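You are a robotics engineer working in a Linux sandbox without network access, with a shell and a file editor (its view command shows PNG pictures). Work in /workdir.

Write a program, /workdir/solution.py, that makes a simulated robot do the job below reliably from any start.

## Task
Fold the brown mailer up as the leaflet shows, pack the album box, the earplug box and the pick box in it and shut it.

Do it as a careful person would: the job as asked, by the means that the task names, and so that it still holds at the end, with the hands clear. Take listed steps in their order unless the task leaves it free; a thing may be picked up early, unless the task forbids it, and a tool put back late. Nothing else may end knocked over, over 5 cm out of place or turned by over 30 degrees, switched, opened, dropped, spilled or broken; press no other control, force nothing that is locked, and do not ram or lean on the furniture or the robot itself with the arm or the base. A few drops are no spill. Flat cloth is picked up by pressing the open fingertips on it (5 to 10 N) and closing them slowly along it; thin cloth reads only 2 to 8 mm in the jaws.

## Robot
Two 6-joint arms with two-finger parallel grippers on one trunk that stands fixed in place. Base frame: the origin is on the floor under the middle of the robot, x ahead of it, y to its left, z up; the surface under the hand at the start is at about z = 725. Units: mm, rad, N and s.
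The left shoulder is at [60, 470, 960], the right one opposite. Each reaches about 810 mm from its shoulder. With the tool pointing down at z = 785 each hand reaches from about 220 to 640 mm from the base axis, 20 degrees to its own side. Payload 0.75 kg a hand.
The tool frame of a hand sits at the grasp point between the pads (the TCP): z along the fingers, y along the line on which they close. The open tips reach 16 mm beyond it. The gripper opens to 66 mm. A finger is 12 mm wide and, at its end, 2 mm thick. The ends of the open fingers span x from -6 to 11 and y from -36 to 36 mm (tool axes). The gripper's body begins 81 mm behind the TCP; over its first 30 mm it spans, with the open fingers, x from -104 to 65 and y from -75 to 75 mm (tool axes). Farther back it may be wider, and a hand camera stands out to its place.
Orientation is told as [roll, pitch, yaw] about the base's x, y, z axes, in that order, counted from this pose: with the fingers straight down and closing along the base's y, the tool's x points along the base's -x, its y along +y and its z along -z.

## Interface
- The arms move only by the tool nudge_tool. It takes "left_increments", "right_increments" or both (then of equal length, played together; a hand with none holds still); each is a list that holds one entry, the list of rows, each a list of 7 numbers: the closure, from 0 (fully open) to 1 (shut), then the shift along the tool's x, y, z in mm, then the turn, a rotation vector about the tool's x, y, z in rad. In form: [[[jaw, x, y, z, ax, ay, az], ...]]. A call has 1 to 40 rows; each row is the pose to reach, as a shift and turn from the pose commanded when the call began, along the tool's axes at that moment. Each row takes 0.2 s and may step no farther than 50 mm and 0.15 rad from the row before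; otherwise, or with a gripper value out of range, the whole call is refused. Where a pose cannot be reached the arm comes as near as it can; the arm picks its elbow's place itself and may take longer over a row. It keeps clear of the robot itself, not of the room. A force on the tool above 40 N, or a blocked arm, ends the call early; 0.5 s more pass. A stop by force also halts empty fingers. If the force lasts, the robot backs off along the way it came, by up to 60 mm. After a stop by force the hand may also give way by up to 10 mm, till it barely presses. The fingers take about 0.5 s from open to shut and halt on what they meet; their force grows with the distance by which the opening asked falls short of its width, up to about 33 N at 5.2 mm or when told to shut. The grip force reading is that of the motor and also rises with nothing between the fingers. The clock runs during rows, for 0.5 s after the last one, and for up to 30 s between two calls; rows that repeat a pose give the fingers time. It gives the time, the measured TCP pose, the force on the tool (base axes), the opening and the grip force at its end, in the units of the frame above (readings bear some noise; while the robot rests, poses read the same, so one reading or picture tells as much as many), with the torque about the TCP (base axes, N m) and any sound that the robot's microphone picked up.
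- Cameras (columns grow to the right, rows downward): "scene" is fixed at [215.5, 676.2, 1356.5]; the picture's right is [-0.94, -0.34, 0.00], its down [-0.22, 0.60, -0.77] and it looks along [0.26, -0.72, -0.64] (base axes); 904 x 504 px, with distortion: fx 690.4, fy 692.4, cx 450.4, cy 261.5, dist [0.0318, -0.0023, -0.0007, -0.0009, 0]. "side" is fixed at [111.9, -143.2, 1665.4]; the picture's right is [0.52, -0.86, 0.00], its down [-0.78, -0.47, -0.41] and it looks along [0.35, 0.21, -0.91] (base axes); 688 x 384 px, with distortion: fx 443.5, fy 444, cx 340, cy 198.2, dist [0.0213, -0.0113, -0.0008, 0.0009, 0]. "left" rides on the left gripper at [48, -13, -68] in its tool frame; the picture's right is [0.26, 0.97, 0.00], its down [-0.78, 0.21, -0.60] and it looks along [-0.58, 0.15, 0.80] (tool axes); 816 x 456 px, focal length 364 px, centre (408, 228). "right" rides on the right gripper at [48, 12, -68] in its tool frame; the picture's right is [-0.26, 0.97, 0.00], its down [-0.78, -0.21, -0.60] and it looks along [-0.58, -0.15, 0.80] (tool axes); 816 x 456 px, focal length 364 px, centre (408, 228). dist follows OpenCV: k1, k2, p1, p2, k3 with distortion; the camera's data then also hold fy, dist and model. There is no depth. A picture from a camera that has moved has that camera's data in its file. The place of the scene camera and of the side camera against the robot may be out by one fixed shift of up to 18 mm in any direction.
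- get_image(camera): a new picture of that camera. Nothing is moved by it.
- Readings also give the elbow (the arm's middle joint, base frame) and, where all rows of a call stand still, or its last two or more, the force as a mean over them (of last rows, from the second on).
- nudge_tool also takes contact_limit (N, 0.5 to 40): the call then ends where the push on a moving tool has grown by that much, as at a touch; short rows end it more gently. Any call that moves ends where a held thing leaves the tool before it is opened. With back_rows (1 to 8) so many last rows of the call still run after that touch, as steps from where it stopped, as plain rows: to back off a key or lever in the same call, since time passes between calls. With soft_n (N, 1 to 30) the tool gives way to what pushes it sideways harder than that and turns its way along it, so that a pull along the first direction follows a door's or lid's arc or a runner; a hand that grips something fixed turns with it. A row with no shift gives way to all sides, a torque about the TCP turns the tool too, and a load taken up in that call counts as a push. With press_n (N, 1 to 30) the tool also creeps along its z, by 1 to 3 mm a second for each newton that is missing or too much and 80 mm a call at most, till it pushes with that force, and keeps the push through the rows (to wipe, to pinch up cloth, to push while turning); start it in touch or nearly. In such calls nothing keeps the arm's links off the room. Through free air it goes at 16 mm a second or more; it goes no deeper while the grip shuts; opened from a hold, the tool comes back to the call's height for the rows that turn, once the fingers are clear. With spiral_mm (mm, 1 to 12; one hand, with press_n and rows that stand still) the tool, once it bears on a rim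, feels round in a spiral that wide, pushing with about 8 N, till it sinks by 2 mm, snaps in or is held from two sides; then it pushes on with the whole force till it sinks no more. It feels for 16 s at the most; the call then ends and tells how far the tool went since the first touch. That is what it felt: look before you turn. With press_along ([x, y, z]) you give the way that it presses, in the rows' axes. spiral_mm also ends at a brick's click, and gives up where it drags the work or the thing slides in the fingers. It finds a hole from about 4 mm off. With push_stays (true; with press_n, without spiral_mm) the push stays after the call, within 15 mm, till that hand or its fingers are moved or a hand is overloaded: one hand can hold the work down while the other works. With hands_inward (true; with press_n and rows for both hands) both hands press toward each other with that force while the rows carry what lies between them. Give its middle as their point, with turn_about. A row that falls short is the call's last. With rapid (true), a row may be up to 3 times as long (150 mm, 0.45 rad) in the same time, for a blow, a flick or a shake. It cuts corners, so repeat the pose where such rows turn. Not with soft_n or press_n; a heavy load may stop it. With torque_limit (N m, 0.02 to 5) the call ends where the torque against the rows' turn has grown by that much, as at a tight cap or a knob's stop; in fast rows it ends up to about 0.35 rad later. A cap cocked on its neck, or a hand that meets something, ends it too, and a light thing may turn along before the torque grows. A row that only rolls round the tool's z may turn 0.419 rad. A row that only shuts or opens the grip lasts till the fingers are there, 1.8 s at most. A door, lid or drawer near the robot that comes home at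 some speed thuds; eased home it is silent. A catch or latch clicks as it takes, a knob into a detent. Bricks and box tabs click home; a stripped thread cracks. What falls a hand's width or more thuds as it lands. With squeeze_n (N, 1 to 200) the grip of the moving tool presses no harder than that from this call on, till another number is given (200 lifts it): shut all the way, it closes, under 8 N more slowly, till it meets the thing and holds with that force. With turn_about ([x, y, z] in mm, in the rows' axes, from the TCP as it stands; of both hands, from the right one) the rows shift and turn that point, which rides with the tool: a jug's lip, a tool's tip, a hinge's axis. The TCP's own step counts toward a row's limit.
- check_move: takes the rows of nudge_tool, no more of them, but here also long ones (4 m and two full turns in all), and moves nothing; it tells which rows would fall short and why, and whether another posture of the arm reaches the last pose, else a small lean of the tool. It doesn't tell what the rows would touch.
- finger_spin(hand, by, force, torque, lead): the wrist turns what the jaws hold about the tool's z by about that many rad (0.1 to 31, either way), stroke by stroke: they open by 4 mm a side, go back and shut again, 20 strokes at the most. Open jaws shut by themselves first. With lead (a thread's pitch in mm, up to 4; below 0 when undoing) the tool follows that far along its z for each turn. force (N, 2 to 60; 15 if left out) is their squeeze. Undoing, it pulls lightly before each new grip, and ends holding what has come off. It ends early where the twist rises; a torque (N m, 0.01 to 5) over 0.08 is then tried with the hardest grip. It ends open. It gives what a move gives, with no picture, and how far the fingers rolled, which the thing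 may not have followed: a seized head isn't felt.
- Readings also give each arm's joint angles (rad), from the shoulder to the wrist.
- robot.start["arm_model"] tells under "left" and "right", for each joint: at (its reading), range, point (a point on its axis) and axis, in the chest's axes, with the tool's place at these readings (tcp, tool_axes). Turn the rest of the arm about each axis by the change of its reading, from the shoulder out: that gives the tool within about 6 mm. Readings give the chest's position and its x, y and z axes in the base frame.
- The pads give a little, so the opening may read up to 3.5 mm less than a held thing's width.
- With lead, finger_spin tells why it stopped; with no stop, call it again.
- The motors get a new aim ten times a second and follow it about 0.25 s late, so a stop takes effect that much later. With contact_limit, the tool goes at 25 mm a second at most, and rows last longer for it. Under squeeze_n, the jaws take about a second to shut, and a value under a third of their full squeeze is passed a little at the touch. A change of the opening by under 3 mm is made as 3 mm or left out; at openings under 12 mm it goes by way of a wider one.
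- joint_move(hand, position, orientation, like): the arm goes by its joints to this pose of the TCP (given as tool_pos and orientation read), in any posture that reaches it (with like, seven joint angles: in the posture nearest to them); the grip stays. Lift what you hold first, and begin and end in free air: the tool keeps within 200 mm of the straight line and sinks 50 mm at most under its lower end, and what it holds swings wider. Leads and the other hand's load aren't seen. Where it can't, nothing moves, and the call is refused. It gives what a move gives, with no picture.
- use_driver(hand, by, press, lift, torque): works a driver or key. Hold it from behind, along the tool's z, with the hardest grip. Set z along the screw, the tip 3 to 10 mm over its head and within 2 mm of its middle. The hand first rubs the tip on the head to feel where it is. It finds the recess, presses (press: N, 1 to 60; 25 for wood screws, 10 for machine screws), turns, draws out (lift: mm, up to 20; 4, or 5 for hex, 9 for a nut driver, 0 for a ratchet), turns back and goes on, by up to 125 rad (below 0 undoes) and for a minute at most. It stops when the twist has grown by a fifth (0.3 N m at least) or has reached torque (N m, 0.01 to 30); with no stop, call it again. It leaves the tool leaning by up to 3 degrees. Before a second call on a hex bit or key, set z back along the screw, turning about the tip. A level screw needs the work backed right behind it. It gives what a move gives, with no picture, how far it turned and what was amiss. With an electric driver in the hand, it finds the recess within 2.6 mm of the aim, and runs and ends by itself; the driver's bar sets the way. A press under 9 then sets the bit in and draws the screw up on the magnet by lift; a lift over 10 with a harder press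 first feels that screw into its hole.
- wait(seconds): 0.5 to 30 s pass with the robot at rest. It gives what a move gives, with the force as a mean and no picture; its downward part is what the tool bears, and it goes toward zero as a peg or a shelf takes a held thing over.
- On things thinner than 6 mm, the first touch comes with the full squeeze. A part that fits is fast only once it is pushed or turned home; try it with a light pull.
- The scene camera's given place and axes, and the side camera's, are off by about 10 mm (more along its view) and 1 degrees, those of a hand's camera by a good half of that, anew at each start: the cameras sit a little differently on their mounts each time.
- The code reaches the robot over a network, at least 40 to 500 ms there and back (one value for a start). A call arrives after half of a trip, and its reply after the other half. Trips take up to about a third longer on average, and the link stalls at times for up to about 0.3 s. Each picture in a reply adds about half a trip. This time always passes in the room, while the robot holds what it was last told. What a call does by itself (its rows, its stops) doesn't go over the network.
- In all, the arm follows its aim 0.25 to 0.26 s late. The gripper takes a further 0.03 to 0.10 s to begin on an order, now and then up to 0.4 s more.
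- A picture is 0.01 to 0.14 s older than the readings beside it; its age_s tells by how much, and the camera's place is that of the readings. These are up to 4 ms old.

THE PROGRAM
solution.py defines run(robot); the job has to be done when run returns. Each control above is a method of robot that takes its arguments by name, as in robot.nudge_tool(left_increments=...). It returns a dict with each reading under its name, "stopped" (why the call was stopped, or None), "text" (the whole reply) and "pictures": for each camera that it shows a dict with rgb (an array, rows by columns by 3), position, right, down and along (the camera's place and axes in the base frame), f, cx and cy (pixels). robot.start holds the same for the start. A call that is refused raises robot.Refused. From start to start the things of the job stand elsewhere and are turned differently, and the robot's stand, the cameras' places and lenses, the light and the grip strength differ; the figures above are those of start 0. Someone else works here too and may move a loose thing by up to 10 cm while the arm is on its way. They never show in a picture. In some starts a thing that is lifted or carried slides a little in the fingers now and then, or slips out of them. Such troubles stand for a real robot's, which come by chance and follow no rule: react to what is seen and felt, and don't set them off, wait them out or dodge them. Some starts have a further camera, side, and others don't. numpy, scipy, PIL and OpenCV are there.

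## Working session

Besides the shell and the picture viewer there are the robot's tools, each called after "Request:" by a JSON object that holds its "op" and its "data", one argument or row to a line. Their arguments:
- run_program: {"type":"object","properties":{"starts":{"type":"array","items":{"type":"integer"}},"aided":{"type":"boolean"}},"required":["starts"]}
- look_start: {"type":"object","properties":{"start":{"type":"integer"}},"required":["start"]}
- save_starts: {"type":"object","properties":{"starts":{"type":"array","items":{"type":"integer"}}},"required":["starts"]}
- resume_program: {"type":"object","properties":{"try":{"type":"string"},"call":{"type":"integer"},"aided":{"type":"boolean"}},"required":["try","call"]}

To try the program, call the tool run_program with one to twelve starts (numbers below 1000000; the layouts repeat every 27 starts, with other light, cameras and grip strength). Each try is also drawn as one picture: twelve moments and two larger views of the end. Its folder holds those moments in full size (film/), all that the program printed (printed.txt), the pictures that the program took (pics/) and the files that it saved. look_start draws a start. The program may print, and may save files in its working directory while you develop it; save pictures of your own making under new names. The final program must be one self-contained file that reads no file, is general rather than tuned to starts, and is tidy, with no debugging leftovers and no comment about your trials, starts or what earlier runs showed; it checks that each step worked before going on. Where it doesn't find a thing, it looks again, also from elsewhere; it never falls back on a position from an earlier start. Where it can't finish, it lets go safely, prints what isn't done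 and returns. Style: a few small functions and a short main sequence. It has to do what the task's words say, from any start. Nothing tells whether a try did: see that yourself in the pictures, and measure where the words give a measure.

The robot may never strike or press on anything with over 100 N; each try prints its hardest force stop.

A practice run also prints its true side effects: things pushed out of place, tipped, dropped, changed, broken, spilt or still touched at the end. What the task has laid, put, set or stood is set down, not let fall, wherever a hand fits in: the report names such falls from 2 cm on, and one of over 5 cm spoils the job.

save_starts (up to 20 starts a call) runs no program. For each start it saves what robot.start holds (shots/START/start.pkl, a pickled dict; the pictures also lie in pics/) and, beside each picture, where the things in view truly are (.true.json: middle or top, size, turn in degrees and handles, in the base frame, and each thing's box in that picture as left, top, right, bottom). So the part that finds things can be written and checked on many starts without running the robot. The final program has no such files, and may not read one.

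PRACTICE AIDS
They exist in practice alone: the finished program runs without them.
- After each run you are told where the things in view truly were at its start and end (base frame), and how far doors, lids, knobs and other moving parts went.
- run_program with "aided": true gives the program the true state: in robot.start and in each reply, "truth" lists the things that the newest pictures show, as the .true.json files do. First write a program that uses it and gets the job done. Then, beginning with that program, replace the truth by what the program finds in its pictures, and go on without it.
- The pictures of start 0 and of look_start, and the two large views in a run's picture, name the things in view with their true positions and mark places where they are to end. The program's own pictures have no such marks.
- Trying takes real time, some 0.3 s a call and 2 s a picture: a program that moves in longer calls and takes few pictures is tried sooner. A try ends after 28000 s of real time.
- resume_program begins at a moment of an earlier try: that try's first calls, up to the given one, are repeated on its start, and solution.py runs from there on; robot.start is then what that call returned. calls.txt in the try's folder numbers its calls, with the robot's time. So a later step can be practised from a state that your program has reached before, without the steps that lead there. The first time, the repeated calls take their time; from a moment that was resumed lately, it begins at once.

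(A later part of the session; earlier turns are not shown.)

```bash
cd /workdir; cat s2/d_vision.py s2/e_find.py
```

```text
# ---------------------------------------------------------------- pictures

HAND_CAMERA = {hand: (np.array([47.6, -12.7 * s, -67.5]),
                      np.array([[0.256 * s, 0.967, 0], [-0.776, 0.2055 * s, -0.5965], [-0.5765, 0.1527 * s, 0.8027]]))
               for hand, s in SIDE.items()}


# Each thing's hue against the table's white and its tolerance (degrees), and the saturation that tells it from the table.
TINTS = {"mailer": (58, 15, 0.15), "earplug": (182, 18, 0.25), "pick": (84, 11, 0.36), "album": (-61, 22, 0.22)}
CELL = 4
PLAN = np.stack([*np.mgrid[100:740:CELL, -560:560:CELL], np.full((160, 280), TABLE_Z)], -1)


def ramp(x, low, high):
    return np.clip((x - low) / (high - low), 0, 1)


def against_table(image):
    """Hue, saturation and brightness, measured against the palest neutral surface in the picture."""
    logs, light = np.log(image + 2), image.mean(2)
    red, yellow = logs[..., 0] - logs[..., 1], logs[..., 1] - logs[..., 2]
    warmth = red + yellow
    pale = (abs(warmth - 0.15) < 0.3) & (abs(red - 0.4 * warmth) < 0.1) & (image.max(2) < 250)
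    pale[0, 0] = True
    pale &= light >= 0.65 * np.percentile(light[pale], 95)
    pale &= warmth <= np.percentile(warmth[pale], 15) + 0.12
    red, yellow = red - np.median(red[pale]), yellow - np.median(yellow[pale])
    return np.degrees(np.arctan2(yellow, red)), np.hypot(red, yellow), light / np.median(light[pale])


class View:
    """A picture, with its camera's place c and axes R (rows: right, down, along)."""

    def __init__(self, picture, arm=None, mount=None):
        self.arm, self.smooth = arm, cv2.GaussianBlur(picture["rgb"].astype(np.float32), (0, 0), 0.8) + 1
        self.focal = np.array([picture["f"], picture.get("fy", picture["f"])])
        self.centre, self.dist = np.array([picture["cx"], picture["cy"]]), np.array(picture.get("dist", np.zeros(5)))
        self.c, self.R = mount or (np.array(picture["position"], float), np.array([picture[k] for k in ("right", "down", "along")]))
        self.hue, self.saturation, self.light = against_table(self.smooth)
        self.table = ramp(self.saturation, 0.21, 0.09) * ramp(self.light, 0.45, 0.65)
        if arm:
            self.q = arm.q.copy()
            self.place(arm.errors)

    def place(self, errors):
        p, R = true_pose(self.arm.hand, self.q, errors)
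        offset, axes = HAND_CAMERA[self.arm.hand]
        self.c, self.R = p + R @ (offset + errors[8:11]), axes @ rotmat(errors[11:14]) @ R.T

    def project(self, points):
        local = (points - self.c) @ self.R.T
        depth = np.maximum(local[..., 2], 5.0)
        x, y = local[..., 0] / depth, local[..., 1] / depth
        if self.dist.any():
            k1, k2, p1, p2, k3 = self.dist
            r2 = np.minimum(x * x + y * y, 2.0)
            gain = 1 + r2 * (k1 + r2 * (k2 + r2 * k3))
            x, y = x * gain + 2 * p1 * x * y + p2 * (r2 + 2 * x * x), y * gain + p1 * (r2 + 2 * y * y) + 2 * p2 * x * y
        return np.stack([x, y], -1) * self.focal + self.centre

    def sees(self, pixels, margin=3):
        return np.all((pixels > margin) & (pixels < np.array(self.smooth.shape[1::-1]) - margin), axis=-1)

    def sample(self, image, pixels):
        return cv2.remap(image, pixels.astype(np.float32), None, cv2.INTER_LINEAR)

    def likeness(self, name):
        """How much each pixel looks like that thing, from 0 to 1."""
        hue, tolerance, saturation = TINTS[name]
        astray = abs((self.hue - hue + 180) % 360 - 180)
        return ramp(astray, 1.3 * tolerance, tolerance) * ramp(self.saturation, 0.6 * saturation, 1.4 * saturation) * ramp(self.light, 0.12, 0.2)

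    def focus(self, name):
        """Sets the evidence: for each pixel, how much it looks like that thing and how much like what may lie behind it."""
        thing = self.likeness(name)
        if name in BOXES:
            thing = cv2.morphologyEx(thing, cv2.MORPH_CLOSE, np.ones((7, 7) if self.arm else (3, 3)))
            thing = np.maximum(thing, cv2.erode(binary_fill_holes(thing > 0.5).astype(np.float32), np.ones((3, 3))))
        others = np.max([self.table, *(self.likeness(other) for other in TINTS if other != name)], axis=0)
        self.evidence = np.dstack([thing, np.minimum(others, 1 - thing)]).astype(np.float32)

    def from_above(self, image, height=0):
        """An image of this view, laid on the plan of the table."""
        points = PLAN + (0, 0, height)
        return self.sample(image, self.project(points)) * ((points - self.c) @ self.R[2] > 20)


def look(body, camera):
    arm = next((arm for arm in body.arms if arm.hand == camera), None)
    return View(body.robot.get_image(camera=camera)["pictures"][camera], arm, body.cameras.get(camera))


def look_round(body, *arms):
    return [look(body, camera) for camera in [*body.cameras, *(arm.hand for arm in arms)]]


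# ---------------------------------------------------------------- calibration on the flat blank

def rim_samples(polygon, step=5):
    points, outward = [], []
    for a, b in zip(polygon, np.roll(polygon, -1, 0)):
        length = np.linalg.norm(b - a)
        if length > 7 and max(a[0], b[0]) > -119 or length > 30:
            for t in np.linspace(2.5 / length, 1 - 2.5 / length, int(length / step) + 1):
                points.append([*(a + t * (b - a)), 0])
                outward.append([(a - b)[1] / length, (b - a)[0] / length, 0])
    return np.array(points), np.array(outward)


RIM, RIM_OUT = rim_samples(OUTLINE)
ERROR_SPREAD = np.array([0.02, 0.015, 0.015, 0.04, 0.04, 0.04, 0.001, 0.002, 4, 4, 8, 0.008, 0.008, 0.008])


def blank_edges(view, pose, radius):
    """Finds the blank's rim within radius pixels of where it is expected: its points, normals and places in the picture."""
    out = RIM_OUT @ rz(pose[3]).T
    own = RIM + np.outer(((view.c - placed(pose, RIM)) * out).sum(1) < 0, [0, 0, CARD])
    points = placed(pose, own)
    expected = view.project(points)
    along = view.project(points + np.cross(out, [0, 0, 1])) - expected
    normal = along[:, ::-1] * [-1, 1] / (np.linalg.norm(along, axis=1)[:, None] + 1e-9)
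    normal *= np.sign(((view.project(points + out) - expected) * normal).sum(1))[:, None]
    steps = np.arange(-radius - 7, radius + 7.01, 0.5)
    colour = view.sample(view.smooth, expected[:, None] + steps[:, None] * normal[:, None]) + 1
    rise, inner, outer = colour[:, 16:-12, 2] - colour[:, 12:-16, 2], colour[:, :-28], colour[:, 24:-4]
    browner = np.log(inner[..., 0] / inner[..., 2] * outer[..., 2] / outer[..., 0]) > 0.2
    score = rise * (browner & (inner[..., 0] > 0.4 * outer[..., 0]) & (outer[..., 2] > inner[..., 2])) * np.exp(-0.5 * (steps[14:-14] / radius) ** 2)
    i, j = np.arange(len(own)), np.clip(score.argmax(1), 1, rise.shape[1] - 2)
    fine = np.clip(0.5 * (rise[i, j - 1] - rise[i, j + 1]) / np.minimum(rise[i, j - 1] - 2 * rise[i, j] + rise[i, j + 1], -1e-3), -1, 1)
    found = expected + normal * (steps[14:-14][j] + 0.5 * fine)[:, None]
    good = (score[i, j] > 8) & view.sees(expected) & view.sees(found) & ((points - view.c) @ view.R[2] > 20)
    return own[good], normal[good], found[good]


def edge_misses(view, pose, edges):
    own, normal, found = edges
    return ((view.project(placed(pose, own)) - found) * normal).sum(1)


def match_blank(view, pose, radii):
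    """Shifts the view's camera till the blank's rim fits the picture, and returns the rim as found."""
    for radius in radii:
        edges, c, R = blank_edges(view, pose, radius), view.c, view.R

        def misses(x):
            view.c, view.R = c + x[3:], R @ rotmat(x[:3] / 300)
            return np.r_[edge_misses(view, pose, edges), x * 0.02]
        miss = misses(least_squares(misses, np.zeros(6), loss="cauchy", f_scale=max(radius / 6, 0.5), max_nfev=20).x)
    return tuple(e[abs(miss[:-6]) < 1.2] for e in edges)


def lowest_tip(arm, errors):
    p, R = true_pose(arm.hand, arm.q, errors)
    return p[2] + TIP * R[2, 2] + min(-R[2, 0], 9 * R[2, 0]) - (arm.width / 2 + 1) * abs(R[2, 1])


def calibrate(body, sightings, touching=()):
    """Fits the arms' errors and the blank's pose to the rims that the hands saw and to the hands that touch it; returns the misfit."""
    def unpack(x):
        pose = np.array([*(body.mailer[:2] + x[:2]), TABLE_Z + x[2], body.mailer[3] + x[3] / 200])
        return pose, dict(zip(body.arms, x[4:].reshape(2, -1) * ERROR_SPREAD))

    def misses(x):
        pose, errors = unpack(x)
        for view, _ in sightings:
            view.place(errors[view.arm])
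        gaps = [(lowest_tip(arm, errors[arm]) - TABLE_Z - CARD) / 0.1 for arm in touching]
        return np.concatenate([x[4:], x[:4] / [20, 20, 0.5, 20], gaps, *(0.5 * edge_misses(view, pose, edges) for view, edges in sightings)])
    x = np.r_[np.zeros(4), np.ravel([arm.errors / ERROR_SPREAD for arm in body.arms])]
    for loss in ("linear", "soft_l1"):
        x = least_squares(misses, x, loss=loss, f_scale=2, max_nfev=8).x
    misfit = 2 * np.sqrt(np.mean(misses(x)[len(x):] ** 2))
    body.mailer, errors = unpack(x)
    for arm in body.arms:
        q = arm.joints(arm.goal)
        arm.errors = errors[arm]
        arm.goal = arm.step_at(q, arm.goal.width)._replace(push=arm.goal.push)
    return misfit


# ---------------------------------------------------------------- finding things

def box_outline(name):
    return mirrored([(-1, 1), (1, 1)]) * BOXES[name][:2] / 2


def on_plan(pose, outline):
    """The cells of the plan that an outline covers."""
    corners = (placed(pose, np.c_[outline, np.zeros(len(outline))])[:, :2] - PLAN[0, 0, :2]) / CELL
    return cv2.fillPoly(np.zeros(PLAN.shape[:2], np.uint8), [np.round(corners[:, ::-1] * 8).astype(np.int32)], 1, shift=3)


def spot(views, name, region=1):
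    """The rough pose of the flat blank or of a box, or None where it is not seen."""
    outline, height = (OUTLINE, CARD) if name == "mailer" else (box_outline(name), BOXES[name][2])
    thing = np.max([view.from_above(view.likeness(name), height) for view in views], axis=0) * region
    table = np.max([view.from_above(view.table, height) for view in views], axis=0)
    evidence = (thing - 0.5 * table * (1 - thing)).astype(np.float32)
    size, best = int(np.linalg.norm(outline, axis=1).max() / CELL) + 1, (0.25, None)
    for yaw in np.radians(np.arange(-180, 180, 4) if name == "mailer" else np.arange(-90, 90, 5)):
        corners = outline @ rz(yaw)[:2, :2].T / CELL + size
        shape = cv2.fillPoly(np.zeros((2 * size + 1,) * 2, np.float32), [np.round(corners[:, ::-1] * 8).astype(np.int32)], 1, shift=3)
        score = cv2.filter2D(evidence, -1, shape / shape.sum(), borderType=cv2.BORDER_CONSTANT)
        if score.max() > best[0]:
            best = score.max(), np.array([*PLAN[np.unravel_index(score.argmax(), score.shape)], yaw])
    return best[1]


def table_middle(views):
    """The y of the table's middle; each edge is judged only from above the table, where nothing under it shows."""
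    y, covered = PLAN[0, :, 1], 0
    for view in views:
        top = np.max([view.table, *(view.likeness(name) * (view.light > 0.45) for name in TINTS)], axis=0)
        covered = np.maximum(covered, view.from_above(top) * ((y - view.c[1]) * np.sign(y) > -80))
    share = (covered[(abs(PLAN[:, 0, 0] - 370) < 100)] > 0.5).mean(0)
    return max(y[abs(y) < 200], key=lambda middle: share @ np.interp(abs(y - middle) - TABLE_HALF, (-2, 2, 40, 42), (1, -1, -1, 0)))


# ---------------------------------------------------------------- fitting a shape to its outline in the pictures

def silhouette(view, solids):
    mask = np.zeros(view.hue.shape, np.uint8)
    for solid in solids:
        cv2.fillConvexPoly(mask, cv2.convexHull(np.int32(view.project(solid) * 8)), 1, shift=3)
    return mask


def covered(views, solids):
    """How many pixels of the thing these prisms cover, and how many of its background."""
    return sum(view.evidence[silhouette(view, solids) > 0].sum(0) for view in views)


def edge_samples(solids):
    """Points along all edges of the prisms, each as two corners' numbers and its share of the way between them."""
    first, samples = 0, []
    for solid in solids:
        n = len(solid) // 2
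        for i, j in [pair for k in range(n) for pair in ((k, (k + 1) % n), (n + k, n + (k + 1) % n), (k, n + k))]:
            count = int(np.linalg.norm(solid[i] - solid[j]) / 5)
            samples += [(first + i, first + j, (k + 0.5) / count) for k in range(count)]
        first += len(solid)
    i, j, t = np.array(samples).T
    return i.astype(int), j.astype(int), t[:, None]


def points_at(solids, samples, ahead=0.0):
    corners, (i, j, t) = np.vstack(solids), samples
    return corners[i] + (t + ahead) * (corners[j] - corners[i])


def outline_in(view, solids, samples, reach):
    """Finds the thing's outline within reach (mm) of that of the prisms: the samples' numbers, the normals and the places."""
    points, mask = points_at(solids, samples), silhouette(view, solids).astype(np.float32)
    pixels = view.project(points)
    along = view.project(points_at(solids, samples, 0.02)) - pixels
    normal = along[:, ::-1] * [-1, 1] / (np.linalg.norm(along, axis=1)[:, None] + 1e-9)
    outward = np.diff(view.sample(mask, pixels[:, None] + normal[:, None] * [[1.5], [-1.5]]))
    depth = (points - view.c) @ view.R[2]
    index = np.flatnonzero((abs(outward[:, 0]) > 0.9) & view.sees(pixels) & (depth > 20))
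    if not len(index):
        return index, normal[index], pixels[index]
    pixels, normal, radius = pixels[index], (normal * np.sign(outward))[index], np.maximum(reach * view.focal[0] / depth[index, None], 2)
    steps = np.arange(-int(radius.max()) - 4, int(radius.max()) + 5)
    profile = view.sample(view.evidence, pixels[:, None] + steps[:, None] * normal[:, None]) @ np.float32([1, -1])
    inside, outside = profile[:, :-7] + profile[:, 1:-6] + profile[:, 2:-5], profile[:, 5:-2] + profile[:, 6:-1] + profile[:, 7:]
    before, after, steps = profile[:, 3:-4], profile[:, 4:-3], steps[3:-4]
    score = np.minimum(inside, -outside) * (before > 0) * (after <= 0) * np.exp(-0.5 * (steps / radius) ** 2) * (abs(steps) <= radius + 1)
    i, j = np.arange(len(index)), score.argmax(1)
    found = pixels + normal * (steps[j] + before[i, j] / np.maximum(before - after, 1e-3)[i, j])[:, None]
    good = score[i, j] > 0.9
    return index[good], normal[good], found[good]


def fit(views, name, shape, guess, spread, trials=()):
    """Fits a shape, a function from parameters to prisms, to a thing; returns the parameters and the share of it that agrees.

    Each of the trials is a list of changes of the parameters, of which the one that covers the thing best is taken first.
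    """
    for view in views:
        view.focus(name)
    x, samples = np.array(guess, float), edge_samples(shape(guess))
    for changes in trials:
        x = max(x + changes, key=lambda y: covered(views, shape(y)) @ [1, -1] - 45 * np.linalg.norm((y - guess) / spread))
    guess = x
    for reach in (14, 8, 4, 2.5):
        solids, scale = shape(x), reach / 2.5
        outlines = [outline_in(view, solids, samples, reach) for view in views]

        def misses(y):
            points = points_at(shape(y), samples)
            miss = np.concatenate([((view.project(points[index]) - found) * normal).sum(1) for view, (index, normal, found) in zip(views, outlines)])
            return np.r_[(y - guess) / spread, 0.7 * np.sign(miss) * np.sqrt(np.log1p((miss / scale) ** 2))]
        x = least_squares(misses, x, x_scale=spread, max_nfev=8).x
    thing, background = covered(views, shape(x))
    return x, thing / (thing + background + 50)


def varied(count, index, changes):
    return np.outer(changes, np.eye(count)[index])


def table_pose(x):
    return np.array([x[0], x[1], TABLE_Z, np.radians(x[2])])


def box_solid(name):
    return prism(box_outline(name), BOXES[name][2])


def fit_box(views, name, pose):
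    """The exact pose of a box that lies at about this pose, or None."""
    trials = [varied(3, 2, range(-90, 90, 15)), varied(3, 0, range(-24, 25, 6)), varied(3, 1, range(-24, 25, 6))] * 2
    x, share = fit(views, name, lambda x: [placed(table_pose(x), box_solid(name))], [*pose[:2], np.degrees(pose[3])], np.array([30, 30, 90]), trials)
    return table_pose(x) if share > 0.5 else None


def fit_mailer(body, views, creases, wide=False):
    """Fits the mailer's pose and its loose creases, trying all angles for those named; returns the share of it that agrees."""
    free = [crease for crease in PANELS if crease in creases or crease in body.angles and crease not in body.fast]

    def shape(x):
        angles = {**body.angles, **dict(zip(free, x[3:]))}
        return [placed(table_pose(x), folded(angles, panel, solid)) for panel, solid in SOLIDS.items()]
    guess = np.array([*body.mailer[:2], np.degrees(body.mailer[3]), *(body.angles.get(crease, 0) for crease in free)])
    trials = [varied(len(guess), 3 + free.index(crease), range(-96, 97, 8)) for crease in creases]
    if wide:
        trials = [varied(len(guess), i, np.arange(-8, 9) * step / k) for k in (1, 1, 3) for i, step in enumerate((15, 15, 5))] + trials
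    x, share = fit(views, "mailer", shape, guess, np.r_[10, 10, 4, [10] * len(free)] * (5 if wide else 1), trials)
    return share, table_pose(x), dict(zip(free, x[3:]))


def inspect(body, lookers, creases=()):
    """Looks where the mailer is and how its creases stand."""
    views = look_round(body, *lookers)
    fits = [fit_mailer(body, views, creases)]
    if fits[0][0] < 0.96:
        fits.append(fit_mailer(body, views, creases, wide=True))
    share, pose, angles = max(fits, key=lambda found: found[0])
    if share < 0.85:
        raise Failed("the mailer does not look as it should")
    body.mailer = pose
    body.angles.update(angles)
```

```bash
cd /workdir; sed -n 1,370p s2/f_ops.py
```

```text
# ---------------------------------------------------------------- waypoints

FLAT, NONE = CARD + 0.2, (0, 0, 0)
FOLDING_SITE, PACKING_SITE = np.array([[362.0, 0, TABLE_Z, 0], [377.0, 0, TABLE_Z, 0]])


def at(pose, point, axes, width, finger=0, push=NONE):
    """The waypoint that puts a fingertip (+1 or -1 along the tool's y; 0: between them) on a point of a thing's frame."""
    R = rz(pose[3]) @ axes
    return Step(placed(pose, point) - R @ [4, finger * width / 2, 0], R, float(width), rz(pose[3]) @ push)


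def way(arm, point, axes, width=0, finger=0, push=NONE):
    """A waypoint in the mailer's frame, told as for the left hand and mirrored for the right one."""
    flip, (yaw, lean, toward) = np.array([1, arm.side, 1]), axes
    return at(arm.body.mailer, flip * point, tool(yaw * arm.side, lean, toward * arm.side), width, finger * arm.side, flip * push)


def off(arm, step, u=0, v=0, z=0):
    """A waypoint without its push, shifted along the mailer's axes, v toward the arm's own side."""
    return step._replace(p=step.p + rz(arm.body.mailer[3]) @ (u, v * arm.side, z), push=np.zeros(3))


OVERVIEWS = [(330, 290, 990), (330, 150, 990), (440, 330, 960)]


def overview(arm, place=OVERVIEWS[0]):
    """A waypoint high over the arm's own side of the table."""
    return Step(np.multiply(place, [1.0, arm.side, 1.0]), tool(0, 20, 0), 66.0)


def over_mailer(arm, point, axes):
    """A waypoint for a look at the mailer, kept away from the trunk however the mailer lies."""
    x, y, z, turn = arm.body.mailer
    yaw, lean, toward = axes
    return at(np.array([max(x, 300), y, z, np.clip(turn, -0.2, 0.2)]), np.multiply(point, [1, arm.side, 1]), tool(yaw * arm.side, lean, toward * arm.side), 66)


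def retire(*arms):
    """Takes hands to where they are out of the way and look at the mailer."""
    arms[0].body.travel({arm: over_mailer(arm, (-20, 185, 165), (-90, 6, 90)) for arm in arms})


def back_off(arm):
    """Lets go, draws the hand back and up, and settles where it is commanded to be."""
    opened = arm.goal._replace(width=min(arm.width + 14, 66.0), push=np.zeros(3))
    drawn = opened._replace(p=opened.p - 55 * opened.R[:, 2] * (opened.p[2] < TABLE_Z + 160))
    raised = drawn._replace(p=np.maximum(drawn.p, (0, -np.inf, TABLE_Z + 140)) + (0, 40 * arm.side, 0))
    arm.move([opened], 200, hold=2)
    arm.move([drawn, raised], 100)
    arm.body.jump(arm, raised)


def let_off(body):
    """Gets both hands clear after a mishap."""
    for arm in body.arms:
        try:
            back_off(arm)
        except (Stopped, body.robot.Refused) as problem:
            print(f"The {arm.hand} hand did not get clear: {problem}")


def check_grip(arm, thing, least, most):
    if not least < arm.width < most:
        raise Lost(f"the {thing} is not in the {arm.hand} hand")


# ---------------------------------------------------------------- holding the blank down

def press(arms, spot, axes, width, push, turn=0.0):
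    """Sets the open fingertips on the flat card; turn (degrees) swivels both hands the same way."""
    def on(arm, v, z, force=NONE):
        return way(arm, (spot[0], spot[1] + v, z), np.add(axes, (turn * arm.side, 0, turn * arm.side)), width, push=force)
    body = arms[0].body
    body.travel({arm: on(arm, 45, 95) for arm in arms})
    body.move({arm: [on(arm, 0, 35), on(arm, 0, 9)] for arm in arms}, 200, free=True)
    body.move({arm: [on(arm, 0, FLAT), on(arm, 0, FLAT, push)] for arm in arms}, 50)


def press_back(body, force=8):
    press(body.arms, (92, 84), (-90, 25, 90), 38, (0, 0, -force), -np.degrees(body.mailer[3]))


def press_side(*arms, force=18):
    press(arms, (0, 144), (-90, 38, 90), 62, (0, 0, -force))


def let_go(*arms):
    arms[0].body.move({arm: [off(arm, arm.goal), off(arm, arm.goal, z=30), off(arm, arm.goal, v=45, z=92)] for arm in arms}, 180, rest=False)


def drag(body, goal):
    """Slides the mailer to another pose under the two hands that bear on it."""
    start, paths = body.mailer, {}
    poses = np.linspace(start, goal, 6)
    for arm in body.arms:
        own = rz(start[3]).T @ (arm.goal.p - start[:3])
        places = [placed(pose, own) for pose in poses]
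        paths[arm] = [Step(p, rz(pose[3] - start[3]) @ arm.goal.R, arm.goal.width, 3.5 * d / max(np.linalg.norm(d), 1) - (0, 0, 6))
                      for pose, p, d in zip(poses, places, np.gradient(places, axis=0))]
    body.move(paths, 60, hold=2, rest=False)
    body.mailer = goal


# ---------------------------------------------------------------- front and back wall

END = {"front": -1, "back": 1}


def prise_ear(arm, holder, wall):
    """Pushes a fingertip against the rim of a flat ear and swings the ear up by it, so that it stays a little raised."""
    u, rim, radius, axes = 82 * END[wall], 124.7, 44.7, (0, 25, 90)

    def on_rim(angle, force, down=0):
        c, s = np.cos(np.radians(angle)), np.sin(np.radians(angle))
        return way(arm, (u, rim - radius + radius * c + s, CARD / 2 + radius * s - c), axes, 40, 1, (0, -force * c, -force * s - down))
    press([holder], (u, 30), (-90, 25, 90), 46, (0, -4, -17))
    arm.travel(way(arm, (u, rim + 20, 60), axes, 40, 1))
    arm.move([way(arm, (u, rim + 7, z), axes, 40, 1) for z in (30, 6)], 200, free=True)
    arm.move([way(arm, (u, rim + 6, 1), axes, 40, 1, (0, 0, f)) for f in (0, -3)] + [on_rim(0, 0, 3), on_rim(0, 10, 3)], 30, rest=False)
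    arm.move([on_rim(0, 10), on_rim(3, 10), on_rim(7, 10)], 3, rest=False)
    arm.move([on_rim(a, 10 - a / 15) for a in (12, 20, 30, 40, 57)], 22, rest=False)
    arm.move([off(arm, arm.goal), off(arm, arm.goal, v=25, z=8), off(arm, arm.goal, v=35, z=50)], 120, rest=False)
    let_go(holder)
    arm.body.angles[wall + " ear", arm.side] = 24


def under_wall(arm, wall, angle):
    """The lower finger under the end of the front or back wall."""
    spot = 104 * END[wall], np.interp(angle, (0, 30, 60, 90), (77, 73, 68, 62))
    place, push = face({wall: angle}, wall, spot, np.interp(angle, (0, 15, 40), (0, 3.3, 2.6)))
    if wall == "front":
        axes = np.clip(angle - 20, 0, 75), np.interp(angle, (0, 90, 130), (53, 55, 42)), 90
    else:
        axes = -np.clip(angle - 50, 0, 25), np.interp(angle, (0, 30), (53, 60)), 90
    return way(arm, place, axes, 60, 1, push + (0, np.interp(angle, (0, 20, 60), (-4, -2, 0)), 0))


def raise_wall(arm, holder, wall):
    """Slides a finger under the raised ear and swings the wall up."""
    def low(v, z, push=NONE):
        return way(arm, (104 * END[wall], v, z), (0, 53, 90), 60, 1, push)
    if wall == "back":
        top, rest = 80, 35
        press([holder], (-24, 25), (-90, 25, 90), 46, (0, -1, -16))
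    else:
        top, rest = 104, 52
        press([holder], (6, 53), (-180, 0, 0), 48, (0, 0, -20))
    arm.travel(low(150, 50))
    arm.move([low(142, 25), low(142, 7)], 150, free=True)
    arm.move([low(110, 5.5), low(90, 5, (0, -1, 0)), under_wall(arm, wall, 5)], 45, rest=False)
    arm.move([under_wall(arm, wall, a) for a in np.linspace(8, top, 24)], 50, hold=4, rest=False)
    arm.move([off(arm, under_wall(arm, wall, a)) for a in np.linspace(top - 7, rest - 8, 5)], 100)
    arm.move([off(arm, arm.goal, v=65, z=10), off(arm, arm.goal, v=95, z=40)], 150)
    let_go(holder)
    arm.body.angles[wall] = rest


def swing_lid(arm):
    """Swings the back wall over by the far end of the lid."""
    def behind(angle, force):
        place, push = face({"back": angle}, "tuck", (232, 52), force)
        return way(arm, place, (-np.clip(angle + 25, 55, 95), 60, 90), 40, 1, push)
    start = arm.body.angles["back"] - 5
    first, last = behind(start, 0), behind(66, 0)
    arm.travel(off(arm, first, -70, 130, 50))
    arm.move([off(arm, first, v=50), first], 200, free=True)
    arm.move([behind(a, 0.7) for a in np.linspace(start + 2, 135, 9)], 130, hold=6, rest=False)
    arm.move([behind(a, 0) for a in np.linspace(135, 66, 6)] + [off(arm, last, v=95), off(arm, last, -70, 140)], 200)
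    arm.body.angles["back"] = 70


# For each wall: its angle, the fingertips' distance from its crease and their v, the tool's axes, and the push.
OVERFOLD = {
    "back": [(57, 82, 64, (0, 60, 61), 0), (75, 82, 64, (0, 60, 57), 1), (105, 62, 50, (0, 55, 46), 2), (122, 60, 30, (0, 45, 35), 3),
             (135, 60, 15, (0, 35, 30), 4), (145, 60, 10, (0, 30, 30), 7), (155, 60, 10, (0, 28, 30), 11), (165, 60, 10, (0, 26, 30), 15)],
    "front": [(31, 73, 10, (180, 2, 180), 0), (44, 63, 10, (180, 6, 180), 1), (62, 59, 10, (180, 10, 180), 1.5),
              (80, 58, 10, (180, 14, 180), 2), (100, 58, 10, (180, 17, 180), 2.5), (122, 59, 10, (180, 20, 180), 3),
              (135, 59, 10, (180, 22, 180), 4), (145, 59, 10, (180, 24, 180), 7), (155, 59, 10, (180, 26, 180), 11), (165, 59, 10, (180, 27, 180), 15)]}


def on_wall(arm, wall, angle, r, v, axes, force):
    place, push = face({wall: angle}, wall, ((49 + r) * END[wall], v), force)
    return way(arm, place, axes, push=push)


def overfold(arm, wall):
    """Presses a wall far beyond upright, so that it springs back to about upright."""
    path = [on_wall(arm, wall, *row) for row in OVERFOLD[wall]]
    if wall == "back":
        way_in = [off(arm, path[0], *shift) for shift in ((-20, 140, 50), (0, 100, 35), (0, 50, 8))]
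        way_out = [off(arm, path[1], *shift) for shift in ((0, 110, 45), (-30, 150, 50))]
    else:
        way_in = [off(arm, path[0], *shift) for shift in ((0, 60, 110), (0, 0, 60))]
        way_out = [off(arm, path[2], *shift) for shift in ((-5, 10, 45), (-5, 120, 80))]
    arm.travel(way_in[0])
    arm.move([*way_in[1:], path[0]], 200, free=True)
    arm.move(path[1:-3], 80, rest=False)
    arm.move(path[-3:], 15, hold=15, rest=False)
    arm.move([off(arm, step) for step in path[:1 if wall == "front" else 0:-1]] + way_out, 140)
    arm.body.angles.update({wall: 88, (wall + " ear", 1): -25, (wall + " ear", -1): -25})


def stand_back(arm, angle):
    """Pushes the back wall upright again."""
    def behind(back, toward, force):
        place, push = face({"back": back, "lid": 4}, "lid", (131, 62), force)
        return way(arm, place, (0, 60, toward), push=push)
    path = [behind(64, 54, 0), behind(78, 50, 0.5), behind(angle, 46, 1)]
    aside = [off(arm, path[0], -45, 185, 25), off(arm, path[0], v=120, z=25)]
    arm.travel(aside[0])
    arm.move([aside[1], off(arm, path[0], v=40), path[0]], 200)
    arm.move(path[1:], 80, hold=10, rest=False)
    arm.move([off(arm, path[1]), off(arm, path[0], v=30), *aside[::-1]], 150)
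    arm.body.angles["back"] = 85


# ---------------------------------------------------------------- ears and side walls

def on_front(arm, z, width, push=0):
    return way(arm, (-50.5, 36 + 0.6 * (z - 50), z), (-90, 33, 90), width, push=(0, 0, -push))


def grip_front(arm):
    """Takes the front wall between the fingers, sets the mailer right by it, and bears down on it."""
    arm.travel(off(arm, on_front(arm, 105, 50), v=40, z=15))
    arm.move([on_front(arm, z, 50) for z in (105, 50)], 200, free=True)
    arm.move([on_front(arm, 50, 0)], 60, hold=2, squeeze_n=200)
    check_grip(arm, "front wall", 1, 6)
    arm.body.mailer = PACKING_SITE
    arm.move([on_front(arm, 50, 0), on_front(arm, 50, 0, 12)], 40)


def leave_front(arm):
    held = off(arm, arm.goal)
    opened = held._replace(width=30.0)
    arm.move([held])
    arm.move([opened, opened._replace(width=31.0), off(arm, opened, v=36, z=60), off(arm, opened, v=80, z=80)], 150)


def on_ear(arm, wall, angle, force=0.0):
    ear = wall + " ear", 1
    if wall == "front":
        place, push = face({wall: 90, ear: angle}, ear, (-80, 114), force)
        return way(arm, place - (np.interp(angle, (0, 60, 135), (6, 5, 0)), 0, 0), (5, 56, 98), push=push)
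    place, push = face({wall: 86 + 5.5 * force * np.cos(np.radians(angle)), ear: angle}, ear, (73, 114), force)
    return way(arm, place + (np.interp(angle, (0, 60, 135), (4, 3, 0)), 0, 0), (-60, 60, np.interp(angle, (0, 90), (95, 110))), push=push)


def fold_ear(arm, wall):
    first, last = on_ear(arm, wall, -68), on_ear(arm, wall, 70)
    arm.travel(off(arm, first, v=100, z=50))
    arm.move([off(arm, first, v=45, z=10), first], 200, free=True)
    arm.move([on_ear(arm, wall, a, 2) for a in np.linspace(-40, 139 + 3 * END[wall], 14)], 50, hold=12, rest=False)
    arm.move([on_ear(arm, wall, a) for a in (120, 95)] + [last, off(arm, last, v=55, z=20), off(arm, last, v=120, z=55)], 130)
    arm.body.angles[wall + " ear", arm.side] = 75


def side_angles(outer, rolled, side=1):
    top = min(0.75 * rolled, 90)
    return {("outer", side): outer, ("top", side): top, ("inner", side): rolled - top}


def under_side(arm, angle, force=0.0):
    place, push = face(side_angles(angle, min(angle, 12) * force), ("inner", 1), (-15, 208), force)
    return way(arm, place, (0, 53, 90), 56, 1, push)


def raise_side(arm, holder):
    """The holder lifts the mailer, so that a finger gets under the side wall's end; that finger swings the wall up."""
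    def low(v, z):
        return way(arm, (-15, v, z), (0, 53, 90), 56, 1)
    body, held = arm.body, holder.goal
    tilt = rz(body.mailer[3]) @ rx(np.radians(6) * arm.side) @ rz(-body.mailer[3])
    arm.travel(low(250, 70))
    body.move({holder: [off(holder, held), off(holder, held, z=16)._replace(R=tilt @ held.R)], arm: [low(250, 50), low(250, 7)]}, 150)
    arm.move([low(208, 6.5)])
    body.move({holder: [off(holder, held), held], arm: [under_side(arm, a) for a in (6, 10)]}, 60, rest=False)
    arm.move([under_side(arm, a, 1) for a in np.linspace(20, 88, 8)], rest=False)
    arm.move([under_side(arm, a) for a in (70, 45)] + [off(arm, under_side(arm, 45), 0, v, z) for v, z in ((55, 0), (60, 65))], 200)
    body.angles.update(side_angles(42, 0, arm.side))


def leaning(out, back):
    """The axes of a hand that closes along v and leans to its own side and toward the robot by these angles."""
    R = rx(-np.radians(out)) @ ry(-np.radians(back))
    lean, toward = np.degrees(np.arccos(R[2, 2])), np.degrees(np.arctan2(R[1, 2], R[0, 2]))
    return np.degrees(rotvec((tool(0, lean, toward) @ DOWN).T @ R)[2]), lean, toward


def rolling(arm, outer, rolled, force=2.0):
    """One finger on the inner wall; the hand twists so that the other one ends outside of the outer wall."""
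    spot = np.interp(rolled, (30, 110), (0, 10)), np.interp(rolled, (10, 70, 110, 160), (208, 200, 200, 204))
    place, push = face(side_angles(outer, rolled), ("inner", 1), spot, force)
    out = np.interp(rolled, (0, 12, 45, 90, 135, 180), (56, 48, 30, 18, 10, 2))
    width = np.clip((90 - place[1]) / np.cos(np.radians(out)), 0, 64) + np.interp(rolled, (60, 90, 150), (64, 6, 0))
    yaw, lean, toward = leaning(out, np.interp(rolled, (0, 45, 80, 110), (0, 5, 14, 20)))
    return way(arm, place, (yaw - np.interp(rolled, (0, 12, 50), (90, 120, 180)), lean, toward), min(width, 64), 1, push)


def astride(arm, z, width, v=80, push=0):
    return way(arm, (12, v, z), (-180, 19, 180), width, push=(0, 0, -push))


def roll_side(arm):
    """Stands the side wall up, rolls it over the ears and squeezes it flat."""
    first = rolling(arm, 34, 0, 0)
    arm.travel(off(arm, first, v=70, z=85))
    arm.move([off(arm, first, v=60, z=15), off(arm, first, v=35, z=-5), first], 200)
    arm.move([rolling(arm, *row) for row in [(50, 3), (70, 10), (90, 12)]], 90, rest=False)
    arm.move([rolling(arm, 90, a) for a in (30, 45, 60, 75, 90)], 90, rest=False)
    arm.move([rolling(arm, 90, a) for a in (105, 120, 135, 150)] + [astride(arm, 15, 38, 66)], 60, rest=False)
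    arm.move([astride(arm, 16, 24, 73), astride(arm, 18, 9), astride(arm, 18, 0)], 25, hold=3, squeeze_n=200)
    if not ("click" in arm.body.heard or seat(arm)):
        raise Failed(f"the {arm.hand} wall did not lock")
    locked = {"front": 90, "back": 90, ("front ear", arm.side): 90, ("back ear", arm.side): 90, **side_angles(90, 180, arm.side)}
    arm.body.angles.update(locked)
    arm.body.fast.update(locked)


def seat(arm):
    """Slides the fingers down the rolled wall; tells whether its tab clicked into the slot."""
    for squeeze in (11, 14, 17):
        arm.move([astride(arm, 18, 13)], 200)
        arm.move([astride(arm, 18, 0)], 200, hold=3, squeeze_n=squeeze)
        heard = arm.body.heard
        arm.move([astride(arm, 16, 0, push=10), astride(arm, 8, 0, push=10 + squeeze)], 20, hold=3)
        if "click" in heard + arm.body.heard:
            return True
    return False


def leave_side(arm):
    held = off(arm, arm.goal)
    opened = held._replace(width=30.0)
    arm.move([held, off(arm, opened, z=2)], squeeze_n=200)
    arm.move([off(arm, opened, -26, 0, 76), off(arm, opened, -34, 50, 102)], 200)


def open_lid(arm):
    """Bends the lid back, out of the way of the hands."""
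    def inside(angle, force=0.0):
        place, push = face({"back": 89, "lid": angle}, "lid", (190, 50), -force)
        return way(arm, place, (-90, 55, 158), push=push)
    first = inside(22)
    arm.travel(off(arm, first, -40, 90))
    arm.move([off(arm, first, -25, 30), first], 200)
    arm.move([inside(a, 1) for a in np.linspace(5, -62, 6)], 80, hold=8, rest=False)
    arm.move([inside(a) for a in np.linspace(-62, 0, 4)] + [off(arm, first, -30, 110)], 150)
    arm.body.angles["lid"] = -27


# ---------------------------------------------------------------- the lid

WING = "wing", 1
WINGS_IN = {("wing", side): (72, 115) for side in SIDE.values()}
# A hold on a flap: the flap, the spot on it, the bearing from which the hand comes, and which finger is inside.
WING_HOLD, DRIVING_HOLD, TUCK_HOLD = (WING, (176, 114), 30, -1), (WING, (179, 107), 20, -1), ("tuck", (254, 54), 72, 1)


def on_side(arm, z, width, push=0):
    return way(arm, (-17 - 0.4 * (z - 58), 80, z), (-180, 25, 180), width, push=(0, 0, -push))


def grip_side(arm):
    """Takes a rolled wall between the fingers, sets the mailer right by it, and bears down on it."""
    arm.travel(off(arm, on_side(arm, 100, 36), v=70, z=20))
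    arm.move([on_side(arm, z, 36) for z in (100, 58)], 150, free=True)
```

```bash
cd /workdir; sed -n 371,720p s2/f_ops.py
```

```text
    arm.move([on_side(arm, 58, 0)], 200, hold=3, squeeze_n=14)
    check_grip(arm, "side wall", 6, 13)
    arm.body.mailer = PACKING_SITE
    arm.move([on_side(arm, 58, 0), on_side(arm, 58, 0, 4)], 40)


def on_flap(arm, hold, lid, angle, width=0, out=0, down=0):
    """The fingers astride of one of the lid's flaps."""
    flap, spot, bearing, sign = hold
    toward = np.cos(np.radians(bearing)), np.sin(np.radians(bearing)), 0
    own = np.array([(0, 0, 0), toward, (0, 0, 1)]) + (*spot, CARD / 2)
    place, behind, inside = folded({"back": 89, "lid": lid, flap: angle}, flap, own) * [1, arm.side, 1]
    y, z = (inside - place) * arm.side * sign, place - behind
    return at(arm.body.mailer, place - out * z, np.c_[np.cross(y, z), y, z], width, push=(0, 0, -down))


def fold_flap(arm, hold, lid, top):
    """Pinches a flap of the lid, folds it to the top angle with the lid at that angle, and lets it spring back in the grip."""
    angles, flap = arm.body.angles, hold[0] if hold[0] == "tuck" else ("wing", arm.side)
    arm.move([on_flap(arm, hold, np.interp(a, (0, 45), (angles["lid"], lid)), a) for a in np.linspace(angles.get(flap, 0), top, 9)], 200, hold=8)
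    arm.move([on_flap(arm, hold, lid, a) for a in np.linspace(top, top - 48, 5)], 200)
    angles.update({flap: top - 48, "lid": lid})


def pinch_flap(arm, hold):
    lid, angle = arm.body.angles["lid"], arm.body.angles.get(hold[0] if hold[0] == "tuck" else ("wing", arm.side), 0)
    first = on_flap(arm, hold, lid, angle, 66, 45)
    arm.travel(off(arm, first, -30, 50))
    arm.move([first, on_flap(arm, hold, lid, angle, 66)], 150, free=True)
    arm.move([on_flap(arm, hold, lid, angle)], 80, hold=2, squeeze_n=200)
    check_grip(arm, "lid's flap", 1, 6)


def release_flap(arm, then, out=55):
    opened = off(arm, arm.goal)._replace(width=22.0)
    drawn = opened._replace(p=opened.p - out * opened.R[:, 2])
    arm.move([opened, drawn], 120)
    arm.move([off(arm, drawn, *then)], 200)


def bend_wing(arm):
    pinch_flap(arm, WING_HOLD)
    fold_flap(arm, WING_HOLD, -15, 120)
    release_flap(arm, (-20, 120, 0))


def on_wing(arm, lid, angle, r, force=0.0):
    place, push = face({"back": 89, "lid": lid, WING: angle}, WING, (179, 72 + r), force)
    return way(arm, place, (0, 58, 90), push=push)


def lead_wings_in(driver, pusher):
    """One hand swings the lid down by the wing that it pinches, while the other one holds the other wing in."""
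    def both(rows):
        return {driver: [on_flap(driver, DRIVING_HOLD, lid, 52 + 44 * t, down=down) for lid, t, down in rows],
                pusher: [on_wing(pusher, lid, 62 + 35 * t, 33, 2 * t) for lid, t, down in rows]}
    body, lid = driver.body, driver.body.angles["lid"]
    start = min(lid, 8)
    first = on_wing(pusher, start, 35, 36)
    driver.move([on_flap(driver, DRIVING_HOLD, a, body.angles["wing", driver.side], down=3) for a in np.linspace(lid, start, 5)], 80)
    pusher.travel(off(pusher, first, v=50))
    pusher.move([first, on_wing(pusher, start, 58, 34)], free=True)
    body.move(both([(start, t, 4) for t in (0, 0.3, 0.6, 1)]), hold=2, rest=False)
    body.move(both([(a, 1, 4) for a in np.linspace(start, 10, 4)] + [(20, 1, 3), (28, 1, 3), (38, 1, 2), (48, 1, 2)]), 80, hold=4, rest=False)
    body.move({pusher: [off(pusher, pusher.goal, v=70, z=10)], driver: [on_flap(driver, DRIVING_HOLD, 44, 90, down=2)]})
    body.angles.update({"lid": 42, ("wing", 1): 88, ("wing", -1): 88})


def on_lid(arm, angle, r, force=0.0, over=0.0):
    place, push = face({"back": 90, "lid": angle}, "lid", (120 + r, 0), 1)
    return way(arm, place - over * push, (-30, 40, 62), push=force * push)


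def back_lid(arm):
    """Sets the fingertips behind the lid's crease, where they keep the mailer from tipping."""
    lid = arm.body.angles["lid"]
    arm.travel(off(arm, on_lid(arm, lid, 24, over=20), -20, 130, 70))
    arm.move([on_lid(arm, lid, 24, over=over) for over in (20, 0)], free=True)


def leave_lid(arm):
    clear = on_lid(arm, 30, 24, over=25)
    arm.move([clear, off(arm, clear, -10, 140, 70)], 150)


def before_tuck(arm, lid, tuck, force=0.0, over=0.0):
    place, push = face({"back": 90, "lid": lid, "tuck": tuck}, "tuck", (np.interp(tuck, (60, 110), (264, 256)), 0), 1)
    return way(arm, place - over * push, (0, 54, 180), push=force * push)


def tuck_in(arm, presser):
    """One hand holds the tuck flap in till its end is behind the front wall; the other one presses the lid down."""
    body, lid, tuck = arm.body, arm.body.angles["lid"], arm.body.angles["tuck"]
    first, stop = before_tuck(arm, lid, tuck, over=25), way(arm, (-52, 0, 55), (0, 47, 180))
    body.travel({arm: off(arm, first, 20, 70, 70), presser: off(presser, on_lid(presser, lid, 70, over=20), -20, 130, 30)})
    body.move({arm: [first], presser: [on_lid(presser, lid, 70, over=over) for over in (20, 3)]}, 120, free=True)
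    rows = [(lid, tuck, 1), ((lid + 42) / 2, (tuck + 85) / 2, 1.5), (42, 85, 1.5)]
    body.move({arm: [before_tuck(arm, *row) for row in rows], presser: [on_lid(presser, a, 70, over=2) for a, _, _ in rows]}, 40, rest=False)
    body.move({arm: [before_tuck(arm, 43, a, 2) for a in (98, 107, 115)], presser: [on_lid(presser, 43, 70, 2.5)]}, 40, hold=2, rest=False)
    body.move({arm: [before_tuck(arm, a, 112, 2) for a in (50, 57)], presser: [on_lid(presser, a, 70, 4) for a in (51, 59)]}, 30, hold=3, rest=False)
    arm.move([off(arm, arm.goal, -26, 0, 2), off(arm, stop, -10), stop], 60)
    presser.move([on_lid(presser, a, 70, 4) for a in (66, 74, 82, 91)] + [on_lid(presser, 92, 70, 7)], 40, hold=5)
    body.move({presser: [on_lid(presser, 90, 70, over=10), off(presser, on_lid(presser, 90, 70, over=90), v=130)],
               arm: [off(arm, stop, -12, 0, 10), off(arm, stop, 0, 70, 110)]}, 120)
    body.angles.update({"lid": 90, "tuck": 88})


def press_top(arm, u, v, force):
    """Presses the shut fingertips on the top of the mailer."""
    def over(z, push=0):
        return way(arm, (u, v, z), (-90, 0, 0), push=(0, 0, -push))
    arm.travel(off(arm, over(140), v=40))
    arm.move([over(125), over(85)], 150)
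    arm.move([over(74), over(73, force)], 40, hold=4)
    arm.move([over(74), over(125), off(arm, over(150), v=100)], 150)


# ---------------------------------------------------------------- the boxes

GRIP_HEIGHT = 6.0
HAND_CORNERS = np.array([(-104, 0, -97), (65, 0, -84), (20, 76, -95), (20, -76, -95), (-30, 76, -95), (-30, -76, -95)])
LEAFLET_X, LEAFLET_SLOPE, LEAFLET_HALF, TRUNK_X, TRUNK_Z = 585, np.radians(60), 310, 180, 833
MOUTH = prism(mirrored([(-47, 74), (47, 74)]), 1) + (0, 0, 71)
PARKING_X = {"earplug": 510, "pick": 610, "album": 500}


def find_boxes(body, names):
    """Looks over the table, from one place after another, till these boxes are found."""
    missing = set(names)
    for place in OVERVIEWS:
        body.travel({arm: overview(arm, place) for arm in body.arms})
        views = look_round(body, *body.arms)
        body.table = table_middle(views) if body.table is None else body.table
        for name in list(missing):
            pose = spot(views, name, abs(PLAN[..., 1] - body.table) < TABLE_HALF)
            pose = pose if pose is None else fit_box(views, name, pose)
            if pose is not None:
                body.boxes[name] = pose
                missing.remove(name)
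        if not missing:
            return
    raise Failed("not found: the " + " and the ".join(name + " box" for name in missing))


def sight_box(arm, name):
    """Looks at a box from close by; returns by how much (mm) it lies elsewhere than was thought."""
    old = arm.body.boxes[name]
    pose = fit_box([look(arm.body, arm.hand)], name, old)
    if pose is None:
        raise Lost(f"the {name} box is not where it was seen")
    pose[3] = old[3] + (pose[3] - old[3] + np.pi / 2) % np.pi - np.pi / 2
    arm.body.boxes[name] = pose
    return np.linalg.norm((pose - old) * [1, 1, 0, 40])


def grasp_at(pose, hold, height=0.0):
    """The hand over a box; near the trunk it leans away a little."""
    yaw, lean, turn = hold
    away = rz(-pose[3] - turn) @ ry(np.interp(pose[0], (250, 300), (0.14, 0))) @ rz(pose[3] + turn)
    return at(pose + [0, 0, 0, turn], (0, 0, GRIP_HEIGHT + height), away @ tool(yaw, lean, 180), 66)


def room(arm, pose, hold):
    """How easily the arm reaches a box with this hold, clear of the leaflet and the trunk; from 0 up it does."""
    low, high = grasp_at(pose, hold), grasp_at(pose, hold, 90)
    x, y, z = (low.p + HAND_CORNERS @ low.R.T).T
    leaflet = np.maximum((z - TABLE_Z) * np.cos(LEAFLET_SLOPE) - (x - max(LEAFLET_X, pose[0] + 40)) * np.sin(LEAFLET_SLOPE), abs(y - arm.body.table) - LEAFLET_HALF)
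    return min(arm.ease(low) - 5, arm.ease(high) - 5, max(leaflet.min() / 20, -4), np.maximum(x - TRUNK_X, z - TRUNK_Z).min(), 0.8)


def hold_for(arm, name):
    """The first hold (the hand's yaw and lean on the box, and the box's end) that has room."""
    kinds = [(0, 0), (0, 20)] if name == "album" else [(180, 10), (180, 17), (180, 25), (0, 25)]
    return max(((yaw, lean, turn) for yaw, lean in kinds for turn in (0, np.pi)), key=lambda hold: room(arm, arm.body.boxes[name], hold))


def box_in_hand(arm, name):
    return abs(arm.width - BOXES[name][1] + 1.5) < 5


def check_box(arm, name):
    if not box_in_hand(arm, name):
        raise Lost(f"the {name} box is not in the {arm.hand} hand")


def hover(arm, name, height):
    """Brings the open hand to that height over a box, looks at it from there, and returns the hold."""
    boxes = arm.body.boxes
    for _ in range(3):
        hold = hold_for(arm, name)
        arm.travel(grasp_at(boxes[name], hold, 90))
        arm.move([grasp_at(boxes[name], hold, height)], 150, free=True)
        if sight_box(arm, name) < 12:
            return hold
        arm.move([off(arm, arm.goal, z=90 - height)], 150)
    raise Lost(f"the {name} box does not lie still")


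def pick_up(arm, name, hold):
    arm.move([grasp_at(arm.body.boxes[name], hold, z) for z in (20, 0)], 120, free=True)
    arm.move([arm.goal._replace(width=0.0)], 200, hold=3, squeeze_n=15)
    arm.move([off(arm, arm.goal, z=45)], 150)
    check_box(arm, name)


def slipped(arm, name, hold):
    """Looks at the held box; returns how it has shifted and turned in the tool's axes."""
    grasp, (p, R) = grasp_at(PACKING_SITE, hold), arm.pose()
    own = (placed(PACKING_SITE, box_solid(name)) - grasp.p) @ grasp.R

    def slip(x):
        return np.array([x[0], 0, x[1]]), ry(np.radians(x[2]))
    trials = [varied(3, i, np.arange(-5, 6) * step) for i, step in enumerate((4, 2, 5))]
    x, share = fit([look(arm.body, arm.hand)], name, lambda x: [p + (own @ slip(x)[1].T + slip(x)[0]) @ R.T], np.zeros(3), np.array([5, 2, 4]), trials)
    if share < 0.5 or abs(x[0]) > 14 or abs(x[2]) > 9:
        raise Lost(f"the {name} box slid in the fingers")
    return slip(x)


def lower(arm, name, path):
    """Takes the held box down the end of a path, lets go of it and goes back along the whole path."""
    arm.move([step._replace(width=0.0) for step in path[-3:-1]], 100, free=True)
    arm.move([path[-1]._replace(width=0.0)], 60)
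    check_box(arm, name)
    path = [step._replace(width=BOXES[name][1] + 7.0) for step in path[::-1]]
    arm.move(path[:1], 400, hold=2)
    arm.move(path, 130)


def way_down(pose, hold):
    return [grasp_at(pose, hold, z)._replace(width=0.0) for z in (45, 28, 10, 1)]


def set_down(arm, name, hold, path):
    """Carries the held box along the path, allowing for how it sits in the fingers."""
    arm.travel(path[0])
    arm.move(path[1:-2], 150, free=True)
    check_box(arm, name)
    shift, turn = slipped(arm, name, hold)
    lower(arm, name, path[:-3] + [step._replace(p=step.p - step.R @ turn.T @ shift, R=step.R @ turn.T) for step in path[-3:]])


def transfer(arm, name, hold, path):
    """Takes a box to the end of a path; if that fails with the box still in the hand, it goes back to where it lay."""
    back = way_down(arm.body.boxes[name], hold)
    pick_up(arm, name, hold)
    try:
        set_down(arm, name, hold, path)
    except Failed:
        if box_in_hand(arm, name):
            arm.move([off(arm, arm.goal, z=max(path[0].p[2] - arm.goal.p[2], 0)), path[0]], 150)
            arm.travel(back[0])
            lower(arm, name, back)
        raise


def way_in(arm, name, hold):
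    """The path that takes a held box into the tray, onto those before it."""
    height = CARD + 16 * list(BOXES).index(name) + GRIP_HEIGHT + 2
    if name == "album":
        R, u, height = ry(np.radians(-9)) @ tool(-90 * arm.side, hold[1], 90 * arm.side), 6, height + 6
    else:
        lean = 22 if hold[0] == 0 else min(hold[1], 12)
        R, u, height = tool(hold[0], lean, 180), 4, height + 40 * np.sin(np.radians(hold[1] - lean))
    path = [at(arm.body.mailer, (u - back, 0, z), R, 0) for back, z in ((6, 110), (0, 95), (0, height + 10), (0, height))]
    return [off(arm, path[0], -20, 210, 0), *path]


def grown(cells, by):
    return cv2.dilate(cells, cv2.getStructuringElement(cv2.MORPH_ELLIPSE, (2 * (by // CELL) + 1,) * 2))


def first_site(body):
    return np.array([np.clip(body.mailer[0], 297, 335), 0, TABLE_Z, 0])


def work_area(body):
    """The cells of the plan that the blank and the hands will sweep."""
    site = first_site(body)
    far = max(site[0] + 145, 435)
    hands = mirrored([(200, 285), (310, 285), (310, 385), (410, 385), (410, 265), (far, 265), (far, 190), (560, 190), (640, 150)])
    swept = [on_plan(pose, OUTLINE) for pose in np.linspace(body.mailer, site, 12)] + [on_plan(np.zeros(4), hands)]
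    return grown(np.max(swept, axis=0), 12)


def footprint(name, pose):
    """The cells that a box covers, and those that the fingers need beside it."""
    return on_plan(pose, box_outline(name)), on_plan(pose, mirrored([(-14, 42), (14, 42)]))


def free_place(arm, name, hold):
    """A pose beside the work where a box can be set down with this hold, or None."""
    body, aside = arm.body, abs(PLAN[..., 1] - arm.body.table)
    others, fingers = np.max([footprint(other, pose) for other, pose in body.boxes.items() if other != name], axis=0)
    taken = np.any([work_area(body), grown(others, 8), fingers, aside > TABLE_HALF, (aside < LEAFLET_HALF) & (PLAN[..., 0] > LEAFLET_X)], axis=0)
    places = [np.array([x, v * arm.side, TABLE_Z, np.radians(yaw)]) for x in range(470, 650, 10) for v in range(230, 400, 10) for yaw in range(0, 360, 30)]
    places.sort(key=lambda pose: np.linalg.norm(pose[:2] - (PARKING_X[name], 300 * arm.side)) + 20 * (1 - np.cos(pose[3] + hold[2])))
    for pose in places:
        box, beside = footprint(name, pose)
        if not (taken & box | others & beside).any() and room(arm, pose, hold) > 0:
            return pose


def way_aside(arm, name, hold):
    pose = free_place(arm, name, hold)
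    if pose is None:
        raise Failed(f"there is no free place for the {name} box")
    return way_down(pose, hold)


def arm_for(body, name):
    return body.left if body.boxes[name][1] > 0 else body.right


def in_tray(body, name):
    """Whether the hands' cameras see a box through the tray's mouth."""
    retire(*body.arms)
    views = [look(body, arm.hand) for arm in body.arms]
    for view in views:
        view.focus(name)
    return covered(views, [placed(body.mailer, MOUTH)])[0] > 1000


def carry(body, name, path_for):
    """Moves a box with the nearer hand, and looks for it anew if it gets lost."""
    for height in (32, 32, 50, 24, 40):
        arm = arm_for(body, name)
        body.travel({arm: overview(arm) for arm in body.arms})
        try:
            hold = hover(arm, name, height)
            return transfer(arm, name, hold, path_for(arm, name, hold))
        except (Lost, Stopped) as problem:
            print("Trying again:", problem)
            let_off(body)
            if body.fast and in_tray(body, name):
                return
            find_boxes(body, [name])
    raise Failed(f"the {name} box could not be moved")
```

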